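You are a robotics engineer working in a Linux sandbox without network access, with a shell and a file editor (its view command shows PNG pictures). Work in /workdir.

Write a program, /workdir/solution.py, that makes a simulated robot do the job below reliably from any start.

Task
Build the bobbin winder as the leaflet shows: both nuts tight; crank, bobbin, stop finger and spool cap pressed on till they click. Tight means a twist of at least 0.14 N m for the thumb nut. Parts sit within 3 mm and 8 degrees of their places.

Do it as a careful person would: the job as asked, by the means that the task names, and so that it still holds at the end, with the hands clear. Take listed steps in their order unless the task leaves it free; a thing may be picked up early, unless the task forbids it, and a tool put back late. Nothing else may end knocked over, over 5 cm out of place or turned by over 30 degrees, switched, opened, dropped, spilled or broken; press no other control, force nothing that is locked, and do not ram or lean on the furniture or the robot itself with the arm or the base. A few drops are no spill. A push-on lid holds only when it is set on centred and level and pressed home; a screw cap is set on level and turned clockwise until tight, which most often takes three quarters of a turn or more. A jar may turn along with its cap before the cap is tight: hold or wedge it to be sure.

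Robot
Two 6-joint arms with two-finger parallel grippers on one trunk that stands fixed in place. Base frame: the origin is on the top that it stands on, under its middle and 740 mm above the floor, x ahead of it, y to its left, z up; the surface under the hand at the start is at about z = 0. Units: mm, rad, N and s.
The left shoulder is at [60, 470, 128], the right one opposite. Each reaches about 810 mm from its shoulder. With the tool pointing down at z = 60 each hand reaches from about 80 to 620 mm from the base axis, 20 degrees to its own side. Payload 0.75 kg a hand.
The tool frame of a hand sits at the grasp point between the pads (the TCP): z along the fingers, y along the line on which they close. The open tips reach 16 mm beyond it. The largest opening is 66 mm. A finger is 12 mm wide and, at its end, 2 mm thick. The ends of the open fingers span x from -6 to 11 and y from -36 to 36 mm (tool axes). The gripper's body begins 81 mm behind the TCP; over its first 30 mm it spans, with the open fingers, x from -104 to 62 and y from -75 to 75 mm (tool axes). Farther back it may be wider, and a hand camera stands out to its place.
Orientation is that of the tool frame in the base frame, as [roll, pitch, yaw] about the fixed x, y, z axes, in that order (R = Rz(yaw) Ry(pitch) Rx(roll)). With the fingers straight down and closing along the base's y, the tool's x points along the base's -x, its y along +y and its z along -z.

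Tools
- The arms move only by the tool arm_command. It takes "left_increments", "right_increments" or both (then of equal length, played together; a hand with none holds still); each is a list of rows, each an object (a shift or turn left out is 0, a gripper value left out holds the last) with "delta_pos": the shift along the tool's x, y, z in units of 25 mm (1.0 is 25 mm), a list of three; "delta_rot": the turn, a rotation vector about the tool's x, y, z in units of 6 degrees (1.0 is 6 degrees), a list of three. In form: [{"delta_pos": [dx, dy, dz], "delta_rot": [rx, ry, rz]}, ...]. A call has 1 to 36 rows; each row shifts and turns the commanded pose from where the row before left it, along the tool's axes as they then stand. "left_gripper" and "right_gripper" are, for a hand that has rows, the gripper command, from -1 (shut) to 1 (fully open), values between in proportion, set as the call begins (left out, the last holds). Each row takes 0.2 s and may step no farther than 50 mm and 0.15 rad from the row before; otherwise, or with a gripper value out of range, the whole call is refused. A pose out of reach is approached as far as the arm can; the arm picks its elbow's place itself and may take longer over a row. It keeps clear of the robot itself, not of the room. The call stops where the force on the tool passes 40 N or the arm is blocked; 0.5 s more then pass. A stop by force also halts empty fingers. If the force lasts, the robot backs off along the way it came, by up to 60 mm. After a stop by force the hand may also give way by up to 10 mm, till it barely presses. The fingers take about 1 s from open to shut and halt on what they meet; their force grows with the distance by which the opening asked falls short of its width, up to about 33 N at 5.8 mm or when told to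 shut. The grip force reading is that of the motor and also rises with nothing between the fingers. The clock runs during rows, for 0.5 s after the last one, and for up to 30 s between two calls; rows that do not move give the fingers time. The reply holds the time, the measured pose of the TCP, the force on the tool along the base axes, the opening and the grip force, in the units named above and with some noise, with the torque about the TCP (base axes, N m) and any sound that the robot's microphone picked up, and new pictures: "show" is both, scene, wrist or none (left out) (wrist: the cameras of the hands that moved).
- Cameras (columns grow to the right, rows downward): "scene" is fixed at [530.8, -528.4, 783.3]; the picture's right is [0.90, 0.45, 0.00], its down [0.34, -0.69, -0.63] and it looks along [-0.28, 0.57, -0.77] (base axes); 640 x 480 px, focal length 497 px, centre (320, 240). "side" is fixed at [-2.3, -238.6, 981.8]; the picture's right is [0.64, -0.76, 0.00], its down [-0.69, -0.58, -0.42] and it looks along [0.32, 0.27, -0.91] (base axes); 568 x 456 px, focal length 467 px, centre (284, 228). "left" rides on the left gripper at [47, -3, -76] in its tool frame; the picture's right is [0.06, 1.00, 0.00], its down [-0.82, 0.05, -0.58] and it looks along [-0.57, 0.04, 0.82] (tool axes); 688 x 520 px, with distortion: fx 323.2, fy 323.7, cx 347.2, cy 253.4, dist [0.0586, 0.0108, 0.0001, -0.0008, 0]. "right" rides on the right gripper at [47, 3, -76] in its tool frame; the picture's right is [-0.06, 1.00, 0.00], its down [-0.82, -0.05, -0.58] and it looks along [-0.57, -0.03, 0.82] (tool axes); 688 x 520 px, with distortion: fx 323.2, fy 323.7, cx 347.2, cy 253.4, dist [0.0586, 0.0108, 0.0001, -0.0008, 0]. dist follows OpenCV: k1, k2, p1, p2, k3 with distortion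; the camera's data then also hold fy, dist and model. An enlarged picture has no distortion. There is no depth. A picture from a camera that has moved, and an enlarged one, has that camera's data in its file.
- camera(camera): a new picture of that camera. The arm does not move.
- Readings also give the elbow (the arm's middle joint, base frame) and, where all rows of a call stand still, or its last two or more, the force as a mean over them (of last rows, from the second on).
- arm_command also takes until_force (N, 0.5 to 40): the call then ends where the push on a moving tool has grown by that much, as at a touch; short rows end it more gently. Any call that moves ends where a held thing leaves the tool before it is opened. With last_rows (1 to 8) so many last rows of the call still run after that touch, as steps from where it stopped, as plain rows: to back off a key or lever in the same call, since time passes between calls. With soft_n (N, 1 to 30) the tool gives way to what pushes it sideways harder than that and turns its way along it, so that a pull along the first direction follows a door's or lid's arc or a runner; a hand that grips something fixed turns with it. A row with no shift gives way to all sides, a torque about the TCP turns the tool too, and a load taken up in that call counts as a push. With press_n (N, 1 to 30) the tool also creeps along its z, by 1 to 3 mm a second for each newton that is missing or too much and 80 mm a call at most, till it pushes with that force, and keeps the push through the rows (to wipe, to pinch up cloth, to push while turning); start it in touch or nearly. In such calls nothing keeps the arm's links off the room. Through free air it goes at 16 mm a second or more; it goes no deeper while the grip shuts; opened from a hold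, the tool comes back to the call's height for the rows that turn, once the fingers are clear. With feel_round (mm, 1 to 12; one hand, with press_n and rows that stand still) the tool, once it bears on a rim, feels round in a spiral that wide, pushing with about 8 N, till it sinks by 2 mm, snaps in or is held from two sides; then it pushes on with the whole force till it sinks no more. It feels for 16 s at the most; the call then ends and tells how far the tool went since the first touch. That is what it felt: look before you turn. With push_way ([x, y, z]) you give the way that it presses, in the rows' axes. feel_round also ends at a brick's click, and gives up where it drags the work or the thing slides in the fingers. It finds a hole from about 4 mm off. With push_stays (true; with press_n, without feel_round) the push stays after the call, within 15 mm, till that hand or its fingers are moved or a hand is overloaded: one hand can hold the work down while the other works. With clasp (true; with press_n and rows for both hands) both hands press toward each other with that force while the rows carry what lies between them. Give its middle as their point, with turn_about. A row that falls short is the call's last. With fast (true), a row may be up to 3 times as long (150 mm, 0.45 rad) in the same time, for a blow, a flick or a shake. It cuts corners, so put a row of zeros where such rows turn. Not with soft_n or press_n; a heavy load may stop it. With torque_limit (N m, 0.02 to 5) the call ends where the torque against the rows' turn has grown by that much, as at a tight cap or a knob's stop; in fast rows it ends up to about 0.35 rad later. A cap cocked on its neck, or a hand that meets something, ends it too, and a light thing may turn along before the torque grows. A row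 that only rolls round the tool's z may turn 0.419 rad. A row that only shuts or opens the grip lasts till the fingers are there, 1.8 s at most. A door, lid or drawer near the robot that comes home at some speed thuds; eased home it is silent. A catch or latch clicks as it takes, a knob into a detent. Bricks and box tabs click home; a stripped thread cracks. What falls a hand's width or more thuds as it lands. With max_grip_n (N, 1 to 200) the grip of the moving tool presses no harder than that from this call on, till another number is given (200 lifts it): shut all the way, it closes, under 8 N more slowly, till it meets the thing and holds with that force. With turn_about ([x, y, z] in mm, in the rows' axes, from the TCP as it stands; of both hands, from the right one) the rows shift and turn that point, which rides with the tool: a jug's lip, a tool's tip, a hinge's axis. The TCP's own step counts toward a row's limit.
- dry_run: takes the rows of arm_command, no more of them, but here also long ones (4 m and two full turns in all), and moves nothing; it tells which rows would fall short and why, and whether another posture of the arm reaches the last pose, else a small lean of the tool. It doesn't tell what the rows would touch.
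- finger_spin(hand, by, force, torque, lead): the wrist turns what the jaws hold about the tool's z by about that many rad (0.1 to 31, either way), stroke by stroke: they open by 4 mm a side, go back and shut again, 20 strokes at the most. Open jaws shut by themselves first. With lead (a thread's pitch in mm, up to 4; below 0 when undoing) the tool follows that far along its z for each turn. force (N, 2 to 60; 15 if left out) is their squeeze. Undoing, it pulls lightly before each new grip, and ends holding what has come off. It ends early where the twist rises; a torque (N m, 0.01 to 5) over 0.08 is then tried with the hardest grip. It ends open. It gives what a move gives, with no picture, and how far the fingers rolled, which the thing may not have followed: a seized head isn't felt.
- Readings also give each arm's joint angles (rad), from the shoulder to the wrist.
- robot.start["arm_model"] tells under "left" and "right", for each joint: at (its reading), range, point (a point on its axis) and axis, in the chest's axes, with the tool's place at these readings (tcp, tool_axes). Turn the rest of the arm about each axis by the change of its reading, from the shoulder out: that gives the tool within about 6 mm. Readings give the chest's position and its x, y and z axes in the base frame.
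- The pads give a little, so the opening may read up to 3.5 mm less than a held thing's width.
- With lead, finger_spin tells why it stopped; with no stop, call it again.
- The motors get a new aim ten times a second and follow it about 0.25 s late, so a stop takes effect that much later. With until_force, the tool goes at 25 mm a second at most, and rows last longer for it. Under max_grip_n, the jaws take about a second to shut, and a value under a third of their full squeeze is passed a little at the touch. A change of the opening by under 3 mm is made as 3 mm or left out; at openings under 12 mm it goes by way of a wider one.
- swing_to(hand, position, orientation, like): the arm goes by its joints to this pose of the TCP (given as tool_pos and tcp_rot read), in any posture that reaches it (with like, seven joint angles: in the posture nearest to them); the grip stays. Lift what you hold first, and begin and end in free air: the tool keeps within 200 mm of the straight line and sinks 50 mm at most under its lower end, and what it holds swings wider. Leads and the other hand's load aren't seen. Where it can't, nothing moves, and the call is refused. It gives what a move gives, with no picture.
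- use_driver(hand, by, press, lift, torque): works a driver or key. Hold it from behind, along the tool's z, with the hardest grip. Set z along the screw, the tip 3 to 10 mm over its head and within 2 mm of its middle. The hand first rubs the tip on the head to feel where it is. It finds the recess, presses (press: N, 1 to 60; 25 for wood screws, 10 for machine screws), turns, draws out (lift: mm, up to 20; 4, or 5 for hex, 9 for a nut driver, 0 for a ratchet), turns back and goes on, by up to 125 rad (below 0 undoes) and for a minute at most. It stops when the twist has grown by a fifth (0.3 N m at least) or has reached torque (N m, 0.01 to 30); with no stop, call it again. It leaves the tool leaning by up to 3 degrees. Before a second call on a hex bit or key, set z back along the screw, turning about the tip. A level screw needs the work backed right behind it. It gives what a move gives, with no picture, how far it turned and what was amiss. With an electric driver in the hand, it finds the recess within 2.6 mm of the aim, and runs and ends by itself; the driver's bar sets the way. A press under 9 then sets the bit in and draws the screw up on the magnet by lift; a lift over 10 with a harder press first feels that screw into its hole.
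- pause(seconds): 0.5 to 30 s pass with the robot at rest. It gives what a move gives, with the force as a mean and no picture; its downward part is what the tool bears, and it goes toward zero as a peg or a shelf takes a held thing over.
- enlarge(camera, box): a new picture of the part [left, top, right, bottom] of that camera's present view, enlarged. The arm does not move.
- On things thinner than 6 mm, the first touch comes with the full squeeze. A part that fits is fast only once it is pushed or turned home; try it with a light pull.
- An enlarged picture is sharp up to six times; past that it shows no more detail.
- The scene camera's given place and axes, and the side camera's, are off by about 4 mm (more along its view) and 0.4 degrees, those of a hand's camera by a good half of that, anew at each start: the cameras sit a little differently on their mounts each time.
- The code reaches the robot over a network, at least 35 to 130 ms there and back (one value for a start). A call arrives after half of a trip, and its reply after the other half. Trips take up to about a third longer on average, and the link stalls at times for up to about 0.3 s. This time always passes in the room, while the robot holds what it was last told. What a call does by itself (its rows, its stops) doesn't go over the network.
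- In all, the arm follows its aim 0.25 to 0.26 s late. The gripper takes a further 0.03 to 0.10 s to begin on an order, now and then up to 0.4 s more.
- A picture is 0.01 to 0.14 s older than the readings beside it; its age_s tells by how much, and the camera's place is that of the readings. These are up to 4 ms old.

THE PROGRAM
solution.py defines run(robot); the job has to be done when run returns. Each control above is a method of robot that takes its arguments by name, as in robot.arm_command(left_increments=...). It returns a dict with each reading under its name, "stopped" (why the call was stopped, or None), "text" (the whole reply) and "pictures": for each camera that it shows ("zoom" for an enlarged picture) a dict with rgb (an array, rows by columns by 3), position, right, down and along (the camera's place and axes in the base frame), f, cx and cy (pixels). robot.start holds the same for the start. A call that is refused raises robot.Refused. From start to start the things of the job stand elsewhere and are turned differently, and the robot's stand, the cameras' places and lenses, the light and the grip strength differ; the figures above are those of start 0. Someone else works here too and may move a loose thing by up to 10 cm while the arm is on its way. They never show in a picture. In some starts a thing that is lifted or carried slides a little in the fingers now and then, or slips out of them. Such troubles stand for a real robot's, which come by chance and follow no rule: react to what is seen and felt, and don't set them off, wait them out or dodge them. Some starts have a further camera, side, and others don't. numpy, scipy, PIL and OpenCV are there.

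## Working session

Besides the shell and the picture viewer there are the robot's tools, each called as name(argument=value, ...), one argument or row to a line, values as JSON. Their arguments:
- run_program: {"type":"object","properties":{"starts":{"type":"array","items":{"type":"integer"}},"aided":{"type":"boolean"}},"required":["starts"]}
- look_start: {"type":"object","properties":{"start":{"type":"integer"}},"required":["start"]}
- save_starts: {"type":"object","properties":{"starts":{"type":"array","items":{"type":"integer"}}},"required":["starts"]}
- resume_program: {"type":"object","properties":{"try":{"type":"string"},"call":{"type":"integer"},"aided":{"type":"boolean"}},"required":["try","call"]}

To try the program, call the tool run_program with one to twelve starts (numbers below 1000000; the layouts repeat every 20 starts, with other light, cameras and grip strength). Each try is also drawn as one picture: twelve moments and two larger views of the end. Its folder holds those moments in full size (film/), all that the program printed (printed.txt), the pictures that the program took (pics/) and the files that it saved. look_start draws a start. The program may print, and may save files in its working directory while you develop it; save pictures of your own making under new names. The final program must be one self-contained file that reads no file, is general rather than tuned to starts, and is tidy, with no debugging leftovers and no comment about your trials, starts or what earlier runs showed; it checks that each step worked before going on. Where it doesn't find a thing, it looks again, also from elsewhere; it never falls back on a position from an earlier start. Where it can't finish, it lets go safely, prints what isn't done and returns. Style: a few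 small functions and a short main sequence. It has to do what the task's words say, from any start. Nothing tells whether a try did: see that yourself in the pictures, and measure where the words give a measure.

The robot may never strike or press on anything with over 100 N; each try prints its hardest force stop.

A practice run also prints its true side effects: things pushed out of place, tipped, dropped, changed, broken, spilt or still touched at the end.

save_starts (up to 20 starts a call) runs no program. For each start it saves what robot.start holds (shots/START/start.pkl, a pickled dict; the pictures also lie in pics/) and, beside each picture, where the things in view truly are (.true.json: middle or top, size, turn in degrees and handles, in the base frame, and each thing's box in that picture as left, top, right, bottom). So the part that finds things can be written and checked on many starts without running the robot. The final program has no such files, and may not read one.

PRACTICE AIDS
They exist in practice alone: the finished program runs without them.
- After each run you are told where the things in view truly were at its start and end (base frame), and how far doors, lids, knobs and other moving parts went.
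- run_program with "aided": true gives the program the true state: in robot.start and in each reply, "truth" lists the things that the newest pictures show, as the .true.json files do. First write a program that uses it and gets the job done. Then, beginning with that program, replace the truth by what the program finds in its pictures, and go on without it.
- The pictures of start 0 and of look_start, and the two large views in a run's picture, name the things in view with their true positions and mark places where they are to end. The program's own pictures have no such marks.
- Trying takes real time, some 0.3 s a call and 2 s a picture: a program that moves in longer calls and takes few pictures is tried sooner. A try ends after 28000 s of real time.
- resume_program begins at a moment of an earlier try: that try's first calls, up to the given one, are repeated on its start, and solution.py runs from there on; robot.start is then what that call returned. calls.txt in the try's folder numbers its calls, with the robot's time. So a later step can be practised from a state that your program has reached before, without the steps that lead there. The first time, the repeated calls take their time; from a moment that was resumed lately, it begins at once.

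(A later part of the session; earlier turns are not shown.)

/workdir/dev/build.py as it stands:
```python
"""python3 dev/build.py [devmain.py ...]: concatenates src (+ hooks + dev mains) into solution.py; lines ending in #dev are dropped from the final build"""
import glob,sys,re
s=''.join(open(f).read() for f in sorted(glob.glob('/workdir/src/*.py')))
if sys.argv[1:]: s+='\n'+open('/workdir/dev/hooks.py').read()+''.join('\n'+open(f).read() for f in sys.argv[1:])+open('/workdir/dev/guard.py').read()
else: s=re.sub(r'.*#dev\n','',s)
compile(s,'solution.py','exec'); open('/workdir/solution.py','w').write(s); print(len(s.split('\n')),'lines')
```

run_program(
  starts=[180,181,182,183,184,185,186,187,188,189,190,191],
)

```text
start 180: the program ran to its end; ended at 1296 s after 860 calls; force stops 0; side effects: none; picture: runs/066_start180/film.png
truly, at the start (base frame, mm): drive wheel middle [409.0, -213.0, 24.0], turned -56.0 degrees; idler hub middle [338.0, 364.0, 7.0], turned 83.0 degrees; rubber tyre middle [362.0, 229.0, 5.0], turned -157.0 degrees; spindle middle [430.0, 352.0, 23.0], turned 24.0 degrees; bridge plate middle [338.0, -53.0, 16.0], turned -100.0 degrees; spool pin middle [296.0, 150.0, 49.0], turned -89.0 degrees; felt pad middle [294.0, 254.0, 20.0], turned -89.0 degrees; thread spool middle [203.0, 394.0, 26.0], turned -97.0 degrees; thread guide middle [295.0, 202.0, 32.0], turned -89.0 degrees; thumb nut middle [481.0, -251.0, 7.0], turned 100.0 degrees; thumb nut middle [266.0, -340.0, 7.0], turned 145.0 degrees; bobbin middle [325.0, 68.0, 6.0], turned 76.0 degrees; stop finger middle [277.0, -193.0, 6.0], turned -72.0 degrees; spool cap middle [59.0, -181.0, 6.0], turned -130.0 degrees; bridge rest middle [338.0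, -52.0, 6.0], turned -100.0 degrees; winder base middle [220.0, -20.0, 29.0], turned -90.0 degrees
truly, at the end (base frame, mm): drive wheel middle [199.0, -76.0, 42.0], turned -1.0 degrees; idler hub middle [198.0, -34.0, 25.0], turned 11.0 degrees; rubber tyre middle [198.0, -34.0, 26.0], turned 161.0 degrees; spindle middle [197.0, -8.0, 41.0], turned -35.0 degrees; bridge plate middle [199.0, -50.0, 38.0], turned -89.0 degrees; spool pin middle [296.0, 150.0, 49.0], turned -89.0 degrees; felt pad middle [294.0, 254.0, 20.0], turned -89.0 degrees; thread spool middle [203.0, 394.0, 26.0], turned -97.0 degrees; thread guide middle [295.0, 202.0, 32.0], turned -89.0 degrees; thumb nut middle [196.0, 20.0, 48.0], turned 71.0 degrees; thumb nut middle [200.0, -122.0, 48.0], turned 124.0 degrees; crank middle [184.0, -70.0, 74.0], turned 157.0 degrees; bobbin middle [197.0, -8.0, 56.0], turned 62.0 degrees; stop finger middle [277.0, -193.0, 6.0], turned -72.0 degrees; spool cap middle [59.0, -181.0, 6.0], turned -130.0 degrees; winder base middle [212.0, -31.0, 29.0], turned -89.0 degrees
crank: stopped in row 6 (right hand): the held thing left the tool; the commanded pose is now the measured one
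Stopped: it found no way there; nothing moved
Not fitted: crank, stop finger, thread guide, spool pin, felt pad, thread spool, spool cap

start 181: the program ran to its end; ended at 1811 s after 1126 calls; force stops 0; side effects: none; picture: runs/066_start181/film.png
truly, at the start (base frame, mm): drive wheel middle [405.0, -365.0, 24.0], turned -83.0 degrees; idler hub middle [133.0, 292.0, 7.0], turned 68.0 degrees; rubber tyre middle [193.0, 203.0, 5.0], turned -76.0 degrees; spindle middle [443.0, 161.0, 23.0], turned -126.0 degrees; bridge plate middle [366.0, 75.0, 16.0], turned -87.0 degrees; spool pin middle [347.0, 249.0, 49.0], turned -85.0 degrees; felt pad middle [338.0, 353.0, 20.0], turned -85.0 degrees; thread spool middle [440.0, 272.0, 26.0], turned -18.0 degrees; thread guide middle [342.0, 301.0, 32.0], turned -85.0 degrees; thumb nut middle [106.0, -140.0, 7.0], turned 42.0 degrees; thumb nut middle [427.0, -126.0, 7.0], turned 151.0 degrees; crank middle [459.0, -54.0, 8.0], turned -8.0 degrees; bobbin middle [467.0, -3.0, 6.0], turned -31.0 degrees; stop finger middle [242.0, -160.0, 6.0], turned -108.0 degrees; spool cap middle [331.0, -250.0, 6.0], turned -41.0 degrees; bridge rest middle [366.0, 76.0, 6.0], turned -87.0 degrees
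truly, at the end (base frame, mm): drive wheel middle [248.0, -10.0, 42.0], turned -38.0 degrees; rubber tyre middle [248.0, 33.0, 26.0], turned -102.0 degrees; spindle middle [248.0, 58.0, 41.0], turned -154.0 degrees; bridge plate middle [248.0, 15.0, 38.0], turned -90.0 degrees; spool pin middle [280.0, 129.0, 57.0], turned -106.0 degrees; felt pad middle [280.0, 129.0, 32.0], turned 40.0 degrees; thread spool middle [280.0, 130.0, 60.0], turned -48.0 degrees; thread guide middle [294.0, 97.0, 40.0], turned -90.0 degrees; thumb nut middle [248.0, -55.0, 48.0], turned -39.0 degrees; thumb nut middle [248.0, 87.0, 48.0], turned 68.0 degrees; crank middle [248.0, -26.0, 73.0], turned -90.0 degrees; bobbin middle [248.0, 58.0, 56.0], turned -1.0 degrees; stop finger middle [275.0, 58.0, 56.0], turned -89.0 degrees; spool cap middle [280.0, 129.0, 93.0], turned 7.0 degrees; pin rest middle [345.0, 300.0, 13.0], turned -85.0 degrees; bridge rest middle [366.0, 76.0, 6.0], turned -88.0 degrees
The bobbin winder is built.

start 182: the program ran to its end; ended at 1611 s after 1073 calls; force stops 0; side effects: none; picture: runs/066_start182/film.png
truly, at the start (base frame, mm): drive wheel middle [424.0, -408.0, 24.0], turned 165.0 degrees; idler hub middle [376.0, -52.0, 7.0], turned 179.0 degrees; rubber tyre middle [429.0, -37.0, 5.0], turned -53.0 degrees; spindle middle [290.0, 199.0, 23.0], turned -159.0 degrees; bridge plate middle [372.0, -198.0, 16.0], turned -64.0 degrees; spool pin middle [357.0, 36.0, 49.0], turned -89.0 degrees; felt pad middle [356.0, 140.0, 20.0], turned -89.0 degrees; thread spool middle [252.0, 135.0, 26.0], turned 22.0 degrees; thread guide middle [356.0, 88.0, 32.0], turned -89.0 degrees; thumb nut middle [199.0, -506.0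, 7.0], turned 75.0 degrees; thumb nut middle [105.0, -160.0, 7.0], turned 3.0 degrees; crank middle [329.0, -433.0, 8.0], turned -150.0 degrees; bobbin middle [184.0, 230.0, 6.0], turned -6.0 degrees; stop finger middle [227.0, -334.0, 6.0], turned -83.0 degrees; spool cap middle [255.0, -420.0, 6.0], turned -151.0 degrees; bridge rest middle [372.0, -197.0, 6.0], turned -64.0 degrees
truly, at the end (base frame, mm): drive wheel middle [205.0, -166.0, 42.0], turned -150.0 degrees; idler hub middle [205.0, -123.0, 25.0], turned 44.0 degrees; rubber tyre middle [205.0, -123.0, 26.0], turned -23.0 degrees; spindle middle [205.0, -97.0, 41.0], turned 174.0 degrees; bridge plate middle [205.0, -139.0, 38.0], turned -90.0 degrees; spool pin middle [237.0, -25.0, 57.0], turned -105.0 degrees; felt pad middle [237.0, -26.0, 32.0], turned -135.0 degrees; thread spool middle [236.0, -26.0, 60.0], turned 7.0 degrees; thread guide middle [251.0, -59.0, 40.0], turned -90.0 degrees; thumb nut middle [205.0, -211.0, 48.0], turned 122.0 degrees; thumb nut middle [205.0, -69.0, 48.0], turned -26.0 degrees; crank middle [206.0, -181.0, 73.0], turned -89.0 degrees; bobbin middle [205.0, -97.0, 56.0], turned -24.0 degrees; stop finger middle [232.0, -97.0, 56.0], turned -90.0 degrees; spool cap middle [236.0, -26.0, 93.0], turned -106.0 degrees; bridge rest middle [371.0, -198.0, 6.0], turned -64.0 degrees
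The bobbin winder is built.

start 183: the program ran to its end; ended at 1666 s after 1104 calls; force stops 0; side effects: none; picture: runs/066_start183/film.png
truly, at the start (base frame, mm): drive wheel middle [444.0, -398.0, 24.0], turned -63.0 degrees; idler hub middle [469.0, 110.0, 7.0], turned -45.0 degrees; rubber tyre middle [179.0, 83.0, 5.0], turned -136.0 degrees; spindle middle [328.0, 304.0, 23.0], turned -13.0 degrees; bridge plate middle [406.0, -43.0, 16.0], turned -90.0 degrees; spool pin middle [407.0, 93.0, 49.0], turned -85.0 degrees; felt pad middle [398.0, 197.0, 20.0], turned -85.0 degrees; thread spool middle [123.0, -12.0, 26.0], turned 86.0 degrees; thread guide middle [403.0, 145.0, 32.0], turned -85.0 degrees; thumb nut middle [230.0, -403.0, 7.0], turned -140.0 degrees; thumb nut middle [389.0, -325.0, 7.0], turned 85.0 degrees; crank middle [92.0, -240.0, 8.0], turned -53.0 degrees; bobbin middle [371.0, -164.0, 6.0], turned 36.0 degrees; stop finger middle [259.0, -286.0, 6.0], turned 79.0 degrees; spool cap middle [447.0, -267.0, 6.0], turned 103.0 degrees; bridge rest middle [406.0, -42.0, 6.0], turned -90.0 degrees
truly, at the end (base frame, mm): drive wheel middle [252.0, -118.0, 42.0], turned -13.0 degrees; idler hub middle [251.0, -75.0, 25.0], turned -76.0 degrees; rubber tyre middle [251.0, -75.0, 26.0], turned -136.0 degrees; spindle middle [249.0, -50.0, 41.0], turned -55.0 degrees; bridge plate middle [251.0, -92.0, 38.0], turned -87.0 degrees; spool pin middle [279.0, 23.0, 57.0], turned -103.0 degrees; felt pad middle [279.0, 23.0, 32.0], turned -130.0 degrees; thread spool middle [278.0, 23.0, 60.0], turned 103.0 degrees; thread guide middle [294.0, -10.0, 40.0], turned -88.0 degrees; thumb nut middle [254.0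, -163.0, 48.0], turned -122.0 degrees; thumb nut middle [248.0, -21.0, 48.0], turned 91.0 degrees; crank middle [253.0, -134.0, 73.0], turned -88.0 degrees; bobbin middle [249.0, -50.0, 56.0], turned 62.0 degrees; stop finger middle [277.0, -49.0, 56.0], turned -87.0 degrees; spool cap middle [279.0, 23.0, 93.0], turned 136.0 degrees; pin rest middle [407.0, 137.0, 13.0], turned -85.0 degrees
The bobbin winder is built.

start 184: the program ran to its end; ended at 1870 s after 1219 calls; force stops 0; side effects: none; picture: runs/066_start184/film.png
truly, at the start (base frame, mm): drive wheel middle [183.0, -165.0, 24.0], turned -143.0 degrees; idler hub middle [332.0, 287.0, 7.0], turned -74.0 degrees; rubber tyre middle [246.0, 416.0, 5.0], turned 3.0 degrees; spindle middle [92.0, 273.0, 23.0], turned -128.0 degrees; bridge plate middle [305.0, 46.0, 16.0], turned -104.0 degrees; spool pin middle [236.0, 242.0, 49.0], turned -106.0 degrees; felt pad middle [266.0, 342.0, 20.0], turned -106.0 degrees; thread spool middle [156.0, 319.0, 26.0], turned 134.0 degrees; thread guide middle [251.0, 292.0, 32.0], turned -106.0 degrees; thumb nut middle [150.0, -367.0, 7.0], turned 90.0 degrees; thumb nut middle [195.0, -250.0, 7.0], turned 89.0 degrees; crank middle [305.0, -91.0, 8.0], turned -33.0 degrees; bobbin middle [327.0, 232.0, 6.0], turned 144.0 degrees; stop finger middle [196.0, -336.0, 6.0], turned -59.0 degrees; spool cap middle [-27.0, -82.0, 6.0], turned 71.0 degrees; leaflet middle [518.0, 12.0, 133.0], turned -92.0 degrees
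truly, at the end (base frame, mm): drive wheel middle [153.0, -13.0, 42.0], turned -129.0 degrees; idler hub middle [152.0, 30.0, 25.0], turned -137.0 degrees; rubber tyre middle [153.0, 29.0, 26.0], turned -71.0 degrees; spindle middle [152.0, 55.0, 41.0], turned -128.0 degrees; bridge plate middle [152.0, 12.0, 38.0], turned -89.0 degrees; spool pin middle [184.0, 127.0, 57.0], turned -131.0 degrees; felt pad middle [185.0, 126.0, 32.0], turned -164.0 degrees; thread spool middle [185.0, 127.0, 60.0], turned 120.0 degrees; thread guide middle [198.0, 93.0, 40.0], turned -89.0 degrees; thumb nut middle [152.0, 84.0, 48.0], turned 43.0 degrees; thumb nut middle [153.0, -58.0, 48.0], turned 71.0 degrees; crank middle [153.0, -29.0, 73.0], turned -90.0 degrees; bobbin middle [152.0, 55.0, 56.0], turned 116.0 degrees; stop finger middle [180.0, 56.0, 56.0], turned -96.0 degrees; spool cap middle [184.0, 127.0, 93.0], turned 73.0 degrees; pin rest middle [252.0, 291.0, 13.0], turned -107.0 degrees
thumb nut: the thumb nut is not where it was
The bobbin winder is built.

start 185: the program ran to its end; ended at 2146 s after 1544 calls; force stops 0; side effects: none; picture: runs/066_start185/film.png
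truly, at the start (base frame, mm): drive wheel middle [154.0, -146.0, 24.0], turned -42.0 degrees; idler hub middle [109.0, 216.0, 7.0], turned -63.0 degrees; rubber tyre middle [366.0, 39.0, 5.0], turned -74.0 degrees; spindle middle [447.0, 327.0, 23.0], turned -20.0 degrees; bridge plate middle [451.0, -51.0, 16.0], turned -102.0 degrees; spool pin middle [246.0, 121.0, 49.0], turned -118.0 degrees; felt pad middle [295.0, 213.0, 20.0], turned -118.0 degrees; thread spool middle [252.0, 341.0, 26.0], turned -132.0 degrees; thread guide middle [270.0, 167.0, 32.0], turned -118.0 degrees; thumb nut middle [371.0, -157.0, 7.0], turned 141.0 degrees; thumb nut middle [351.0, -269.0, 7.0], turned -50.0 degrees; crank middle [414.0, -374.0, 8.0], turned 126.0 degrees; bobbin middle [369.0, 171.0, 6.0], turned -102.0 degrees; stop finger middle [152.0, -353.0, 6.0], turned -44.0 degrees; spool cap middle [209.0, -272.0, 6.0], turned 122.0 degrees; winder base middle [270.0, -70.0, 29.0], turned -90.0 degrees
truly, at the end (base frame, mm): drive wheel middle [251.0, -119.0, 42.0], turned -55.0 degrees; idler hub middle [250.0, -76.0, 25.0], turned -57.0 degrees; rubber tyre middle [249.0, -76.0, 26.0], turned 86.0 degrees; bridge plate middle [251.0, -93.0, 38.0], turned -88.0 degrees; spool pin middle [278.0, 22.0, 57.0], turned -119.0 degrees; felt pad middle [278.0, 22.0, 32.0], turned -164.0 degrees; thread spool middle [279.0, 21.0, 60.0], turned -162.0 degrees; thread guide middle [293.0, -11.0, 40.0], turned -87.0 degrees; thumb nut middle [248.0, -23.0, 48.0], turned -148.0 degrees; thumb nut middle [252.0, -164.0, 48.0], turned -56.0 degrees; crank middle [251.0, -135.0, 73.0], turned -88.0 degrees; bobbin middle [248.0, -50.0, 56.0], turned -129.0 degrees; stop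 finger middle [276.0, -49.0, 56.0], turned -91.0 degrees; spool cap middle [278.0, 22.0, 93.0], turned 124.0 degrees; pin rest middle [271.0, 164.0, 13.0], turned -118.0 degrees; winder base middle [263.0, -74.0, 29.0], turned -88.0 degrees
thumb nut: the thumb nut is not where it was
The bobbin winder is built.

start 186: the program ran to its end; ended at 2015 s after 1388 calls; force stops 0; side effects: none; picture: runs/066_start186/film.png
truly, at the start (base frame, mm): drive wheel middle [200.0, -366.0, 24.0], turned 61.0 degrees; idler hub middle [251.0, 251.0, 7.0], turned -20.0 degrees; rubber tyre middle [206.0, 186.0, 5.0], turned 107.0 degrees; spindle middle [397.0, 26.0, 23.0], turned -168.0 degrees; bridge plate middle [291.0, -60.0, 16.0], turned -76.0 degrees; spool pin middle [304.0, 76.0, 49.0], turned -86.0 degrees; felt pad middle [296.0, 180.0, 20.0], turned -86.0 degrees; thread spool middle [85.0, 149.0, 26.0], turned -137.0 degrees; thread guide middle [300.0, 128.0, 32.0], turned -86.0 degrees; thumb nut middle [385.0, -180.0, 7.0], turned -36.0 degrees; thumb nut middle [259.0, -215.0, 7.0], turned 132.0 degrees; crank middle [348.0, -355.0, 8.0], turned -112.0 degrees; bobbin middle [304.0, 237.0, 6.0], turned 50.0 degrees; stop finger middle [254.0, -297.0, 6.0], turned -87.0 degrees; spool cap middle [373.0, 104.0, 6.0], turned -149.0 degrees; pin rest middle [300.0, 128.0, 13.0], turned -86.0 degrees
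truly, at the end (base frame, mm): drive wheel middle [152.0, -77.0, 42.0], turned 109.0 degrees; idler hub middle [150.0, -34.0, 25.0], turned -61.0 degrees; rubber tyre middle [150.0, -34.0, 26.0], turned 81.0 degrees; spindle middle [149.0, -8.0, 41.0], turned -148.0 degrees; bridge plate middle [150.0, -50.0, 38.0], turned -88.0 degrees; spool pin middle [178.0, 64.0, 57.0], turned 90.0 degrees; felt pad middle [179.0, 64.0, 32.0], turned 47.0 degrees; thread spool middle [178.0, 64.0, 60.0], turned -119.0 degrees; thread guide middle [193.0, 32.0, 40.0], turned -88.0 degrees; thumb nut middle [153.0, -122.0, 48.0], turned -48.0 degrees; thumb nut middle [148.0, 20.0, 48.0], turned 112.0 degrees; crank middle [153.0, -92.0, 73.0], turned -85.0 degrees; bobbin middle [149.0, -8.0, 56.0], turned 25.0 degrees; stop finger middle [177.0, -7.0, 56.0], turned -86.0 degrees; spool cap middle [178.0, 64.0, 93.0], turned -178.0 degrees; thread cone middle [550.0, 475.0, 57.0], turned -20.0 degrees
bridge plate: stopped in row 6 (right hand): the held thing left the tool; the commanded pose is now the measured one
bridge plate: stopped in row 6 (right hand): the held thing left the tool; the commanded pose is now the measured one
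The bobbin winder is built.

start 187: the program ran to its end; ended at 1728 s after 1159 calls; force stops 0; side effects: none; picture: runs/066_start187/film.png
truly, at the start (base frame, mm): idler hub middle [461.0, 238.0, 7.0], turned 114.0 degrees; rubber tyre middle [205.0, 328.0, 5.0], turned -120.0 degrees; spindle middle [325.0, 247.0, 23.0], turned -100.0 degrees; bridge plate middle [383.0, 69.0, 16.0], turned -87.0 degrees; spool pin middle [393.0, 209.0, 49.0], turned -92.0 degrees; felt pad middle [397.0, 313.0, 20.0], turned -92.0 degrees; thread spool middle [463.0, 437.0, 26.0], turned -65.0 degrees; thread guide middle [395.0, 261.0, 32.0], turned -92.0 degrees; thumb nut middle [150.0, -71.0, 7.0], turned 68.0 degrees; thumb nut middle [382.0, -239.0, 7.0], turned 37.0 degrees; crank middle [216.0, -213.0, 8.0], turned -85.0 degrees; bobbin middle [259.0, 250.0, 6.0], turned -51.0 degrees; stop finger middle [98.0, -298.0, 6.0], turned 23.0 degrees; spool cap middle [402.0, -77.0, 6.0], turned -22.0 degrees; pin rest middle [395.0, 261.0, 13.0], turned -92.0 degrees; winder base middle [270.0, 30.0, 29.0], turned -90.0 degrees
truly, at the end (base frame, mm): idler hub middle [252.0, 31.0, 25.0], turned 72.0 degrees; rubber tyre middle [252.0, 31.0, 26.0], turned -161.0 degrees; spindle middle [251.0, 57.0, 41.0], turned -126.0 degrees; bridge plate middle [252.0, 14.0, 38.0], turned -90.0 degrees; spool pin middle [283.0, 128.0, 57.0], turned -122.0 degrees; felt pad middle [283.0, 128.0, 32.0], turned -152.0 degrees; thread spool middle [283.0, 128.0, 60.0], turned -135.0 degrees; thread guide middle [297.0, 95.0, 40.0], turned -89.0 degrees; thumb nut middle [251.0, 85.0, 48.0], turned 53.0 degrees; thumb nut middle [252.0, -57.0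, 48.0], turned 38.0 degrees; crank middle [252.0, -28.0, 73.0], turned -89.0 degrees; bobbin middle [251.0, 57.0, 56.0], turned -81.0 degrees; stop finger middle [279.0, 56.0, 56.0], turned -82.0 degrees; spool cap middle [283.0, 128.0, 93.0], turned 143.0 degrees; pin rest middle [397.0, 261.0, 13.0], turned -93.0 degrees; bridge rest middle [382.0, 70.0, 6.0], turned -87.0 degrees
The bobbin winder is built.

start 188: the program ran to its end; ended at 1689 s after 1178 calls; force stops 0; side effects: none; picture: runs/066_start188/film.png
truly, at the start (base frame, mm): drive wheel middle [53.0, -250.0, 24.0], turned -92.0 degrees; idler hub middle [-11.0, 125.0, 7.0], turned 114.0 degrees; rubber tyre middle [123.0, 199.0, 5.0], turned -122.0 degrees; spindle middle [165.0, -240.0, 23.0], turned 83.0 degrees; bridge plate middle [273.0, -24.0, 16.0], turned -90.0 degrees; spool pin middle [220.0, 139.0, 49.0], turned -78.0 degrees; felt pad middle [198.0, 241.0, 20.0], turned -78.0 degrees; thread spool middle [314.0, 106.0, 26.0], turned 155.0 degrees; thread guide middle [209.0, 190.0, 32.0], turned -78.0 degrees; thumb nut middle [284.0, -337.0, 7.0], turned 31.0 degrees; thumb nut middle [170.0, -411.0, 7.0], turned 6.0 degrees; crank middle [396.0, -403.0, 8.0], turned 165.0 degrees; bobbin middle [92.0, 315.0, 6.0], turned -126.0 degrees; stop finger middle [324.0, -217.0, 6.0], turned 155.0 degrees; spool cap middle [338.0, -3.0, 6.0], turned -117.0 degrees; bridge rest middle [273.0, -23.0, 6.0], turned -90.0 degrees
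truly, at the end (base frame, mm): drive wheel middle [105.0, -123.0, 42.0], turned -106.0 degrees; idler hub middle [104.0, -80.0, 25.0], turned 169.0 degrees; rubber tyre middle [104.0, -80.0, 26.0], turned -138.0 degrees; spindle middle [104.0, -55.0, 41.0], turned 107.0 degrees; bridge plate middle [105.0, -98.0, 38.0], turned -89.0 degrees; spool pin middle [135.0, 17.0, 57.0], turned -90.0 degrees; felt pad middle [135.0, 17.0, 32.0], turned 61.0 degrees; thread spool middle [135.0, 17.0, 60.0], turned 141.0 degrees; thread guide middle [149.0, -16.0, 40.0], turned -89.0 degrees; thumb nut middle [103.0, -26.0, 48.0], turned 19.0 degrees; thumb nut middle [106.0, -168.0, 48.0], turned 45.0 degrees; crank middle [106.0, -139.0, 73.0], turned -89.0 degrees; bobbin middle [104.0, -55.0, 56.0], turned -138.0 degrees; stop finger middle [131.0, -54.0, 56.0], turned -87.0 degrees; spool cap middle [135.0, 17.0, 93.0], turned -100.0 degrees; pin rest middle [209.0, 186.0, 13.0], turned -78.0 degrees
The bobbin winder is built.

start 189: the program ran to its end; ended at 1625 s after 1070 calls; force stops 0; side effects: none; picture: runs/066_start189/film.png
truly, at the start (base frame, mm): drive wheel middle [101.0, -336.0, 24.0], turned -53.0 degrees; idler hub middle [432.0, 132.0, 7.0], turned -94.0 degrees; spindle middle [309.0, 69.0, 23.0], turned 159.0 degrees; bridge plate middle [365.0, -48.0, 16.0], turned -57.0 degrees; spool pin middle [357.0, 147.0, 49.0], turned -62.0 degrees; felt pad middle [309.0, 239.0, 20.0], turned -62.0 degrees; thread spool middle [229.0, 114.0, 26.0], turned -166.0 degrees; thread guide middle [333.0, 193.0, 32.0], turned -62.0 degrees; thumb nut middle [436.0, -274.0, 7.0], turned -139.0 degrees; thumb nut middle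 [282.0, -377.0, 7.0], turned 125.0 degrees; crank middle [361.0, -232.0, 8.0], turned -173.0 degrees; bobbin middle [420.0, 72.0, 6.0], turned 105.0 degrees; stop finger middle [45.0, -149.0, 6.0], turned -45.0 degrees; spool cap middle [180.0, -304.0, 6.0], turned -15.0 degrees; bridge rest middle [365.0, -47.0, 6.0], turned -57.0 degrees; pin rest middle [333.0, 193.0, 13.0], turned -62.0 degrees
truly, at the end (base frame, mm): drive wheel middle [199.0, -128.0, 42.0], turned -56.0 degrees; idler hub middle [198.0, -84.0, 25.0], turned -139.0 degrees; rubber tyre middle [198.0, -85.0, 26.0], turned -114.0 degrees; spindle middle [198.0, -59.0, 41.0], turned 147.0 degrees; bridge plate middle [199.0, -101.0, 38.0], turned -89.0 degrees; spool pin middle [228.0, 13.0, 57.0], turned -81.0 degrees; felt pad middle [228.0, 13.0, 32.0], turned -103.0 degrees; thread spool middle [228.0, 12.0, 60.0], turned -180.0 degrees; thread guide middle [243.0, -20.0, 40.0], turned -89.0 degrees; thumb nut middle [200.0, -173.0, 48.0], turned -139.0 degrees; thumb nut middle [197.0, -31.0, 48.0], turned 100.0 degrees; crank middle [200.0, -144.0, 73.0], turned -88.0 degrees; bobbin middle [198.0, -59.0, 56.0], turned 76.0 degrees; stop finger middle [225.0, -58.0, 56.0], turned -89.0 degrees; spool cap middle [229.0, 13.0, 93.0], turned 2.0 degrees; pin rest middle [334.0, 192.0, 13.0], turned -62.0 degrees
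The bobbin winder is built.

start 190: the program ran to its end; ended at 1678 s after 1088 calls; force stops 0; side effects: none; picture: runs/066_start190/film.png
truly, at the start (base frame, mm): drive wheel middle [138.0, -222.0, 24.0], turned 34.0 degrees; idler hub middle [253.0, 251.0, 7.0], turned 134.0 degrees; rubber tyre middle [352.0, 408.0, 5.0], turned 61.0 degrees; spindle middle [332.0, 333.0, 23.0], turned -73.0 degrees; bridge plate middle [393.0, 38.0, 16.0], turned -120.0 degrees; spool pin middle [423.0, 237.0, 49.0], turned -80.0 degrees; felt pad middle [405.0, 339.0, 20.0], turned -80.0 degrees; thread spool middle [103.0, 247.0, 26.0], turned -2.0 degrees; thread guide middle [414.0, 288.0, 32.0], turned -80.0 degrees; thumb nut middle [273.0, -317.0, 7.0], turned -127.0 degrees; thumb nut middle [293.0, -208.0, 7.0], turned 41.0 degrees; crank middle [363.0, -310.0, 8.0], turned 177.0 degrees; bobbin middle [184.0, 231.0, 6.0], turned 57.0 degrees; stop finger middle [143.0, -123.0, 6.0], turned 105.0 degrees; spool cap middle [387.0, -85.0, 6.0], turned 35.0 degrees; winder base middle [270.0, 30.0, 29.0], turned -90.0 degrees
truly, at the end (base frame, mm): drive wheel middle [250.0, -12.0, 42.0], turned 20.0 degrees; idler hub middle [250.0, 31.0, 25.0], turned 89.0 degrees; rubber tyre middle [251.0, 31.0, 26.0], turned -12.0 degrees; spindle middle [250.0, 57.0, 41.0], turned -120.0 degrees; bridge plate middle [250.0, 13.0, 38.0], turned -90.0 degrees; spool pin middle [282.0, 128.0, 57.0], turned -99.0 degrees; felt pad middle [282.0, 128.0, 32.0], turned -149.0 degrees; thread spool middle [282.0, 128.0, 60.0], turned 13.0 degrees; thread guide middle [296.0, 95.0, 40.0], turned -90.0 degrees; thumb nut middle [251.0, -57.0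, 48.0], turned -121.0 degrees; thumb nut middle [250.0, 85.0, 48.0], turned 55.0 degrees; crank middle [250.0, -28.0, 73.0], turned -90.0 degrees; bobbin middle [250.0, 57.0, 56.0], turned 42.0 degrees; stop finger middle [278.0, 57.0, 56.0], turned -90.0 degrees; spool cap middle [282.0, 128.0, 93.0], turned -161.0 degrees; pin rest middle [416.0, 287.0, 13.0], turned -81.0 degrees
The bobbin winder is built.

start 191: the program ran to its end; ended at 1727 s after 1103 calls; force stops 0; side effects: none; picture: runs/066_start191/film.png
truly, at the start (base frame, mm): drive wheel middle [90.0, -244.0, 24.0], turned -91.0 degrees; idler hub middle [290.0, 375.0, 7.0], turned -45.0 degrees; rubber tyre middle [121.0, 211.0, 5.0], turned -144.0 degrees; spindle middle [200.0, 403.0, 23.0], turned -134.0 degrees; bridge plate middle [324.0, 68.0, 16.0], turned -101.0 degrees; spool pin middle [411.0, 136.0, 49.0], turned -92.0 degrees; felt pad middle [415.0, 240.0, 20.0], turned -92.0 degrees; thread spool middle [290.0, 254.0, 26.0], turned 37.0 degrees; thread guide middle [413.0, 188.0, 32.0], turned -92.0 degrees; thumb nut middle [267.0, -144.0, 7.0], turned -52.0 degrees; thumb nut middle [312.0, -329.0, 7.0], turned 73.0 degrees; crank middle [403.0, -162.0, 8.0], turned -131.0 degrees; bobbin middle [124.0, 340.0, 6.0], turned 27.0 degrees; stop finger middle [256.0, -200.0, 6.0], turned -84.0 degrees; spool cap middle [170.0, -156.0, 6.0], turned 10.0 degrees; winder base middle [220.0, 30.0, 29.0], turned -90.0 degrees
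truly, at the end (base frame, mm): drive wheel middle [204.0, -14.0, 42.0], turned -107.0 degrees; idler hub middle [204.0, 29.0, 25.0], turned -95.0 degrees; rubber tyre middle [204.0, 29.0, 26.0], turned -148.0 degrees; spindle middle [204.0, 55.0, 41.0], turned -180.0 degrees; bridge plate middle [204.0, 12.0, 38.0], turned -90.0 degrees; spool pin middle [236.0, 126.0, 57.0], turned -104.0 degrees; felt pad middle [236.0, 126.0, 32.0], turned 30.0 degrees; thread spool middle [236.0, 126.0, 60.0], turned 21.0 degrees; thread guide middle [250.0, 93.0, 40.0], turned -88.0 degrees; thumb nut middle [204.0, 83.0, 48.0], turned -40.0 degrees; thumb nut middle [204.0, -59.0, 48.0], turned 108.0 degrees; crank middle [204.0, -30.0, 73.0], turned -90.0 degrees; bobbin middle [204.0, 55.0, 56.0], turned 42.0 degrees; stop finger middle [231.0, 54.0, 56.0], turned -88.0 degrees; spool cap middle [236.0, 126.0, 93.0], turned 31.0 degrees; pin rest middle [412.0, 189.0, 13.0], turned -92.0 degrees
The bobbin winder is built.
```

```bash
cd /workdir; ls runs/066_start180 runs/066_start180/* | head -30; tail -32 runs/066_start180/calls.txt | cut -c1-330; sed -n 1,60p src/50_arm.py; sed -n 200,330p src/50_arm.py
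```

```text
runs/066_start180/calls.txt
runs/066_start180/film.png
runs/066_start180/printed.txt
runs/066_start180/solution.py

runs/066_start180:
calls.txt
film
film.png
pics
printed.txt
solution.py

runs/066_start180/film:
00_0s.png
01_55s.png
02_94s.png
03_148s.png
04_205s.png
05_316s.png
06_436s.png
07_635s.png
08_742s.png
09_913s.png
10_1071s.png
11_1296s.png

runs/066_start180/pics:
000_left.json
000_left.png
828 1255.6 s arm_command
829 1257.2 s arm_command
830 1258.7 s arm_command
831 1260.3 s arm_command
832 1261.9 s arm_command
833 1263.5 s arm_command
834 1265.0 s arm_command
835 1266.6 s arm_command
836 1267.7 s arm_command
837 1268.5 s arm_command
838 1269.4 s arm_command
839 1270.2 s arm_command
840 1272.0 s arm_command
841 1273.0 s swing_to
842 1274.2 s arm_command
843 1275.0 s swing_to
844 1275.8 s swing_to
845 1276.6 s arm_command
846 1280.5 s arm_command
847 1281.3 s swing_to
848 1282.3 s arm_command
849 1283.1 s arm_command
850 1284.1 s arm_command
851 1284.9 s arm_command
852 1285.6 s swing_to
853 1286.8 s arm_command
854 1287.6 s swing_to
855 1288.4 s arm_command
856 1289.3 s arm_command
857 1291.5 s arm_command
858 1292.3 s swing_to
859 1296.0 s arm_command

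# ------------------------------------------------------------------ the arms

JOINTS = [0, 1, 3, 4, 5, 6]
STIFFNESS = np.array([43, 265, 227, 10, 37, 10])  # of the joints, in proportion
DOWN = np.diag([-1.0, 1.0, -1.0])
TIP = np.array([2.7, 0.0, 16.2])
# A finger's corners with the hand shut: near and far at the tip, far and near at the root, and
# outside at the tip.
FINGER = np.array([(7.4, 0, 16.3), (-2, -0.1, 16.1), (-18.3, 4.6, -29), (15.6, 19.1, -21.9),
                   (7.9, 3.1, 15.1)])


class Trouble(Exception):
    """A step did not work, and may be tried again."""


class Failure(Exception):
    """The job cannot be finished."""


def hand_at(tip, yaw, lean=0.0, roll=0.0):
    """The hand's pose with its fingertips at a point. At yaw 0 its camera looks along x; a
    positive lean points the fingers back, a positive roll to the left."""
    turn = Rotation.from_euler("ZXY", (yaw, roll, lean)).as_matrix()
    return pose(tip, turn @ DOWN) @ pose(-TIP)


def fingers(width):
    return [(FINGER + (0, width / 2, 0)) * (1, side, 1) for side in (1, -1)]


def row(T, step):
    """The row of a command that nudges the hand on from T."""
    shift, turn = step.reshape(2, 3) @ T[:3, :3]
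    return {"delta_pos": (shift / 25).tolist(), "delta_rot": (turn / np.radians(6)).tolist()}


class Arm:
    """One arm. q holds its true joint angles, aim the angles that the robot was last told, and
    root the step from where the robot reckons the arm to stand to where it does."""

    def __init__(self, robot, side):
        start, model = robot.start, robot.start["arm_model"][side]
        chest = pose(start["chest position"], np.transpose(start["chest axes"]))
        self.robot, self.side, self.sign = robot, side, 1 if side == "left" else -1
        self.zero, self.limits = np.array(model["at"])[JOINTS], np.array(model["range"])[JOINTS]
        self.points = apply(chest, model["point"])[JOINTS]
        self.axes = unit(np.array(model["axis"])[JOINTS] @ chest[:3, :3].T)
        tool_axes = Rotation.from_matrix(np.transpose(model["tool_axes"])).as_matrix()
        self.tool = chest @ pose(model["tcp"], tool_axes)
        self.shoulder, self.spin = self.points[1], np.sign(self.axes[5] @ self.tool[:3, 2])
        self.offsets, self.trim, self.read = np.zeros(6), np.zeros((2, 6)), self.zero
        self.root, self.clicked, self.adrift = np.eye(4), False, False
        self.note(start)
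        self.aim = self.read
        view = View(start["pictures"][side])
        self.given_mount = inv(self.hand) @ view.T
        self.mount = self.find_mount(view)


    def press(self, force):
        """Pushes straight down, ever harder, till it hears a click or pushes with that force."""
        slope = self.chain(self.q)[1]
        rise = slope[2] + np.cross(slope[3:].T, self.tips - self.hand[:3, 3])[:, 2]
        way = rise / STIFFNESS / (rise @ (rise / STIFFNESS))
        for _ in range(10):
            step = np.clip((force - self.force[2]) / 3.5, 1.5, 9)
            self.send([self.aim - way * step * share for share in (0.3, 0.6, 1, 1, 1)], may_stop=True)
            log('      press z %.1f' % apply(self.hand, TIP)[2], self.force, (self.read - self.aim) * 1e3, self.width)  #dev
            if self.clicked or self.reply["stopped"] or self.force[2] > force:
                return

    def send(self, aims, may_stop=False, **options):
        """Sends the aims as rows, in as many calls as they need."""
        rows, last = [], self.chain(self.aim)[0]
        for T in (self.chain(aim)[0] for aim in aims):
            step = gap(T, last)
            count = int(max(norm(step[:3]) / 48, norm(step[3:]) / 0.145)) + 1
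            for _ in range(count):
                rows.append(row(last, step / count))
                last = nudged(last, step / count)
        self.aim = aims[-1]
        for first in range(0, len(rows), 36):
            self.note(self.robot.arm_command(
                **{f"{self.side}_increments": rows[first:first + 36]}, **options))
            if self.reply["stopped"] and not may_stop:
                raise Trouble(self.reply["stopped"])

    def admits(self, T):
        """Whether the robot lets the hand come to T, and a little nearer to its own shoulder."""
        inward = (self.shoulder - T[:3, 3]) * (1, 1, 0)
        if norm(inward) > 260:
            return True
        q = self.solve(pose(6 * unit(inward)) @ T, self.posture(T)) - self.offsets
        poses = [self.chain(self.aim + share * (q - self.aim))[0] for share in np.linspace(0, 1, 5)]
        rows = [row(a, gap(b, a)) for a, b in zip(poses, poses[1:])]
        return "body" not in self.robot.dry_run(**{f"{self.side}_increments": rows})["text"]

    def line(self, q, T, pace=30):
        """Angles that take the hand from q straight to T."""
        start, end = self.chain(q)[0], self.posture(T)
        if end is None:
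            end = self.solve(T, q)
            if norm(gap(T, self.chain(end)[0])) > 2 or np.abs(end - q).max() > 0.6:
                raise Trouble("out of reach")
        count = int(max(norm(T[:3, 3] - start[:3, 3]) / pace, np.abs(end - q).max() / 0.12)) + 1
        path = [q]
        for share in np.arange(1, count + 1) / count:
            turn = self.chain(q + share * (end - q))[0][:3, :3]
            path.append(self.solve(pose(start[:3, 3] + share * (T - start)[:3, 3], turn), path[-1]))
        return path[1:]

    def go(self, *poses, pace=30, **options):
        path = [self.q]
        for T in poses:
            path += self.line(path[-1], T, pace)
        self.follow(path[1:], **options)

    def rise(self, height, pace=6):
        """Lifts the hand straight up, as far as the arm allows."""
        path = [self.q]
        for share in np.linspace(0, 1, int(abs(height) / pace) + 2)[1:]:
            q = self.solve(lifted(self.hand, share * height), path[-1])
            path.append(q if q[1] > -0.9 and q[2] > 0.15 else path[-1])
        self.follow(path[1:], free=False)

    def grip(self, width, force=200):
        self.send([self.aim], max_grip_n=force, **{f"{self.side}_gripper": width / 33 - 1})

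    @property
    def wrist(self):
        """How far the wrist is turned clockwise, as the hand sees it."""
        return self.spin * self.q[5]

    def roll(self, angle, pace=0.4, **options):
        """Turns the wrist alone, and tells whether it was stopped."""
        count = int(abs(angle) / pace) + 1
        rows = [{"delta_rot": [0, 0, angle / count / np.radians(6)]}] * count
        self.aim = self.aim + np.eye(6)[5] * self.spin * angle
        self.note(self.robot.arm_command(**{f"{self.side}_increments": rows}, **options))
        return bool(self.reply["stopped"])

    def find_mount(self, view):
        """The camera's true pose in the hand, from where it sees the fingers."""
        view.T = self.given_mount
        rows = np.vstack([segment(corners[a], corners[b], 1.5)[1:-1]
                          for corners in fingers(self.width) for a, b in ((0, 1), (1, 2), (4, 3))])
        fit = fit_edges([view], lambda _, T: moved(T, rows), np.eye(4), leeway(4, 0.2),
                        (4, 3, 2, 1, 0.5, 0.3), view.eye)
        return inv(fit.T) @ view.T

    def view(self, picture):
        """A picture of this hand's camera, blind where the fingers are."""
        view, blind = View(picture), np.zeros(picture["rgb"].shape[:2], np.uint8)
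        self.read = self.solve(self.root @ view.T @ inv(self.given_mount), self.read)
        view.T = self.mount
        for (near, far, far_root, root, outer), side in zip(fingers(self.width), (60, -60)):
            corners = [far, near, outer, root, root + (1, side, 0), far_root + (0, side, -25),
                       1.45 * far_root - 0.45 * far]
            rim = np.linspace(corners, np.roll(corners, -1, 0), 6, axis=1).reshape(-1, 3)
            cv2.fillPoly(blind, [view.pixels(rim).round().astype(np.int32)], 1)
        view.blind = cv2.dilate(blind, np.ones((int(view.f[0] / 130) * 2 + 3,) * 2)) > 0
        view.T = self.hand @ self.mount
        return view

    def look(self):
        self.rest(show="wrist")
        return self.view(self.reply["pictures"][self.side])

    def zoom(self, view, points):
        """An enlarged picture of the part of a wide view that holds these points."""
        pixels = np.clip(view.pixels(points), 0, view.size)
        low, high = pixels.min(0), pixels.max(0)
        size = view.size * np.clip(((high - low + 24) / view.size).max(), 1 / 6, 0.9)
        corner = np.clip((low + high - size) / 2, 0, view.size - size)
        box = np.r_[corner, corner + size].astype(int).tolist()
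        return self.view(self.robot.enlarge(camera=self.side, box=box)["pictures"]["zoom"])

    def viewpoint(self, target, distance, *turn):
        """The pose from which the camera has a point in the clear upper part of its picture."""
        T = hand_at((0, 0, 0), *turn)
        return pose(target - apply(T @ self.mount, distance * unit(np.array([0, -0.45, 1])))) @ T
```

View /workdir/runs/066_start180/film.png

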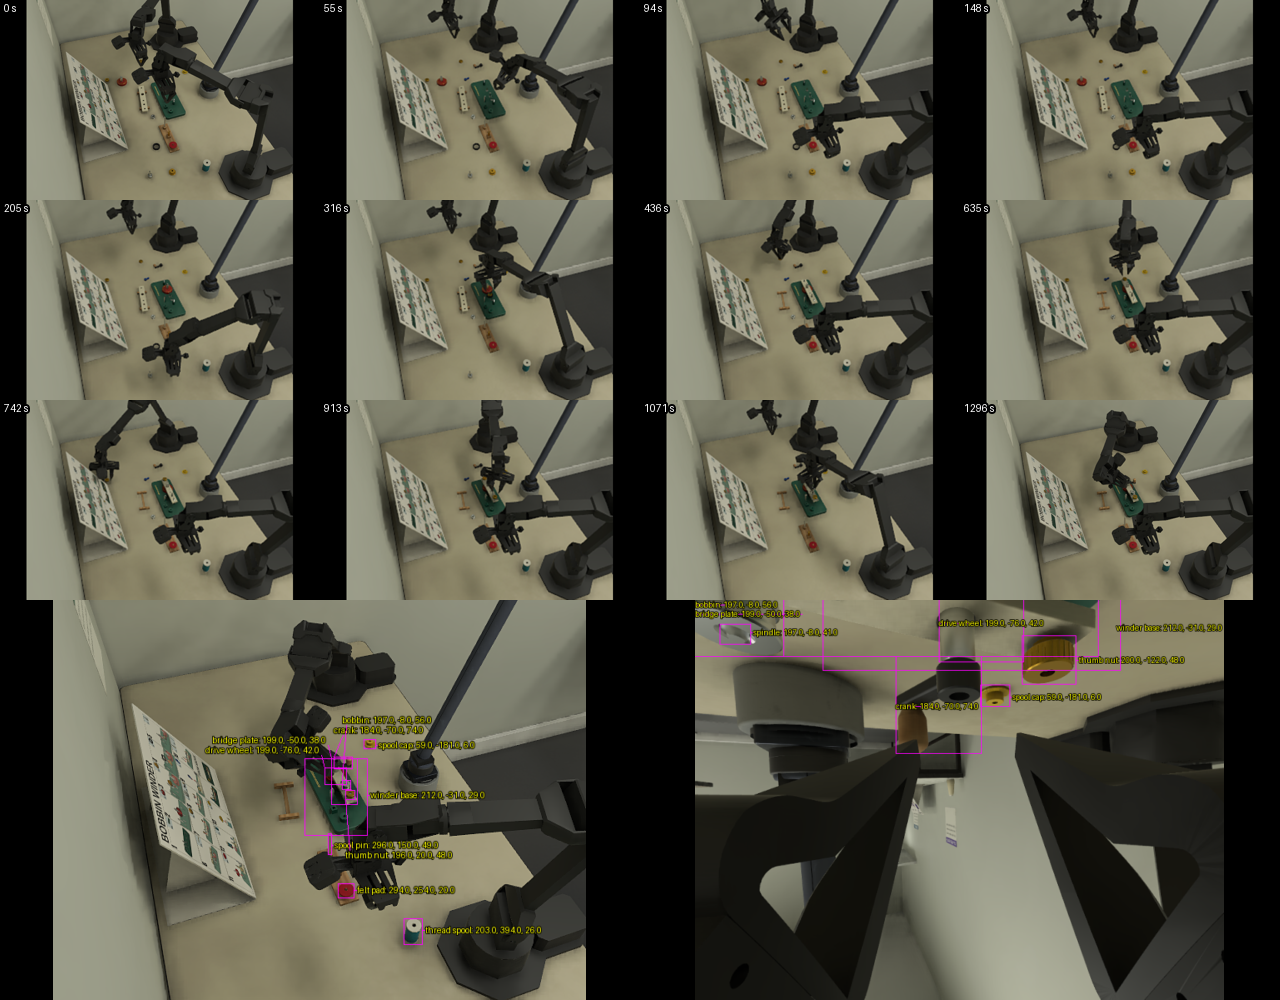

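```bash
cd /workdir; export OMP_NUM_THREADS=1; python3 dev/build.py dev/m_none.py; grep -n "def park" -A22 src/60_calib.py src/55_bench.py | cut -c1-150; cat dev/hooks.py | head -70; ls runs/066_start180/pics | tail -12
```

```text
2118 lines
src/60_calib.py:84:def park(arm, things=UNKNOWN):
src/60_calib.py-85-    arm.sync()
src/60_calib.py-86-    travel(arm, hand_at((300, 380 * arm.sign, 170), 0), things)
src/60_calib.py-87-
src/60_calib.py-88-
src/60_calib.py-89-def first_sight(arm, edges=bare_base, least=0.68):
src/60_calib.py-90-    """Looks for the base from high above till its whole shape fits."""
src/60_calib.py-91-    spots = [(250, 0), (150, 0), (350, 0), (250, 120 * arm.sign)] * 3
src/60_calib.py-92-    target, yaw = spots.pop(0), 0.0
src/60_calib.py-93-    for _ in range(10):
src/60_calib.py-94-        T = arm.viewpoint(np.r_[target, 16], 340, yaw, 0.1, -0.4 * arm.sign)
src/60_calib.py-95-        if arm.posture(T) is not None:
src/60_calib.py-96-            arm.go(T)
src/60_calib.py-97-        view = arm.look()
src/60_calib.py-98-        guess = spot_base(view)
src/60_calib.py-99-        if guess is not None:
src/60_calib.py-100-            fit = fit_base(view, [guess, guess @ upright(0, 0, 0, np.pi)], (6, 4, 3), edges)
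src/60_calib.py-101-            if fit.share > least:
src/60_calib.py-102-                return view, fit
src/60_calib.py-103-        if guess is None or norm(guess[:2, 3] - target) < 15:
src/60_calib.py-104-            target = spots.pop(0)
src/60_calib.py-105-        else:
src/60_calib.py-106-            target, yaw = guess[:2, 3], yaw_of(guess)
# dev only: call counting, tracing, checkpoints
import pickle, time, os, sys
np.set_printoptions(precision=2, suppress=True, linewidth=220)
DEG=np.array([1,1,1,57.3,57.3,57.3])
class Counted:
    def __init__(s,robot,n=0): s.__dict__.update(r=robot,n=n,start=robot.start,Refused=robot.Refused,truth={},clock=0); s.keep(robot.start)
    def keep(s,out):
        for t in out.get('truth',[]): s.truth[t['name']]=t
        s.clock=out.get('clock',s.clock)
    def __getattr__(s,k):
        f=getattr(s.r,k)
        def g(**kw):
            s.n+=1; out=f(**kw); s.keep(out)
            if k=='dry_run': log('   dry',s.n,out['text'][:90]); return out
            with open('trace.txt','a') as tf: print(s.n,k,{a:(len(b) if a.endswith('ments') else b) for a,b in kw.items() if a not in('position','orientation','like','box')},*[x for h in('left','right') if h+'_increments' in kw or kw.get('hand')==h for x in(out[h+'_tool_pos'],out[h+'_joint angles'],out[h+'_ft_force'],out[h+'_ft_torque'],out[h+'_width'])],file=tf)
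            if out.get('stopped') or k in('finger_spin',) or 'hear' in out.get('text','') or 'sound' in out.get('text',''): log('   call',s.n,k,'|',' / '.join(l for l in out['text'].split('\n') if not l.startswith(('left_','right_','chest'))))
            return out
        return g
def log(*a):
    with open('log.txt','a') as f: print(*a,file=f)
def overlay(view,rowsets,scale=1,box=None,gamma=.8):
    im=(255*np.clip(view.rgb/190,0,1)**gamma).astype(np.uint8)[...,::-1].copy()
    im[view.blind,0]=np.minimum(im[view.blind,0].astype(int)+40,255)
    for rows,col in zip(rowsets,[(255,0,255),(0,255,255),(255,255,0),(0,0,255)]*9):
        for p in view.pixels(rows[:,:3]): cv2.circle(im,tuple((p*16).astype(int)),11,col,-1,cv2.LINE_AA,4)
    return im
def checkpoint(b,tag,**extra):
    b.extra=extra
    import types; m=sys.modules['devmod']=types.ModuleType('devmod')
    for k,v in list(globals().items()):
        if isinstance(v,type) and v.__module__ in(__name__,'devmod'): v.__module__='devmod'; setattr(m,k,v)
    r=b.robot
    for o in(b,*b.arms): o.robot=None
    for a in b.arms: a.reply={k:v for k,v in a.reply.items() if k!='pictures'}
    pickle.dump((b,r.n),open(f'cp_{tag}.pkl','wb')); log('CHECKPOINT',tag,r.n,'clock',r.clock,time.strftime('%X'),'cpu %.0f'%time.process_time())
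    for o in(b,*b.arms): o.robot=r
def restore(robot,path):
    class U(pickle.Unpickler):
        def find_class(s,m,n): return globals()[n] if m=='devmod' else super().find_class(m,n)
    b,n=U(open(path,'rb')).load(); r=robot; r.n=n
    for o in(b,*b.arms): o.robot=r
    for p,new in zip(b.parts,kit()): p.__dict__.update({k:v for k,v in new.__dict__.items() if k not in('T','fitted','moves','rest','last','arm','held','free','hold','setbacks','plan','touched','floor','misses') or not hasattr(p,k)})
    for x,sh in zip(b.rests,(PLATE_REST,PIN_REST)): x.shape=sh
    for a in b.arms: a.spin=np.sign(a.axes[5]@a.tool[:3,2]); a.adrift=False
    return b
def save(name,view,rowsets): cv2.imwrite(f'{name}.jpg',overlay(view,rowsets))
def rec(tag,name,view,T,**k):
    d=dict(view.__dict__); d['rgb']=cv2.imencode('.png',np.clip(d['rgb']*.8,0,255).astype(np.uint8))[1]; d['blind']=np.packbits(d['blind']); d['grains']={}
    pickle.dump((tag,name,d,T,k),open('rec.pkl','ab'))
def truth_pose(t):
    c=np.array(t['centre']); T=upright(c[0],c[1],t['foot_top_z'][0],np.radians(t['yaw']))
    if t['name']=='stop finger': T=T@upright(0,8.5,0,-np.pi/2)
    if t['name']=='crank': T=upright(*c[:2],0,np.radians(t['yaw']))@(pose((-15.5,14.5,9),(np.pi/2,0,0)) if t['tilt']>45 else pose((-15.5,0,0)))
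    return T
JL=[]; SIGHTS=[]
VERBOSE=0
def resumed(robot):
    log('START',time.strftime('%X'))
    path=open('/workdir/dev/resume.txt').read().strip()
    return restore(robot,path) if path and robot.start['clock']>0 else None
870_right.json
870_right.png
871_zoom.json
871_zoom.png
872_zoom.json
872_zoom.png
884_right.json
884_right.png
885_zoom.json
885_zoom.png
886_zoom.json
886_zoom.png
```

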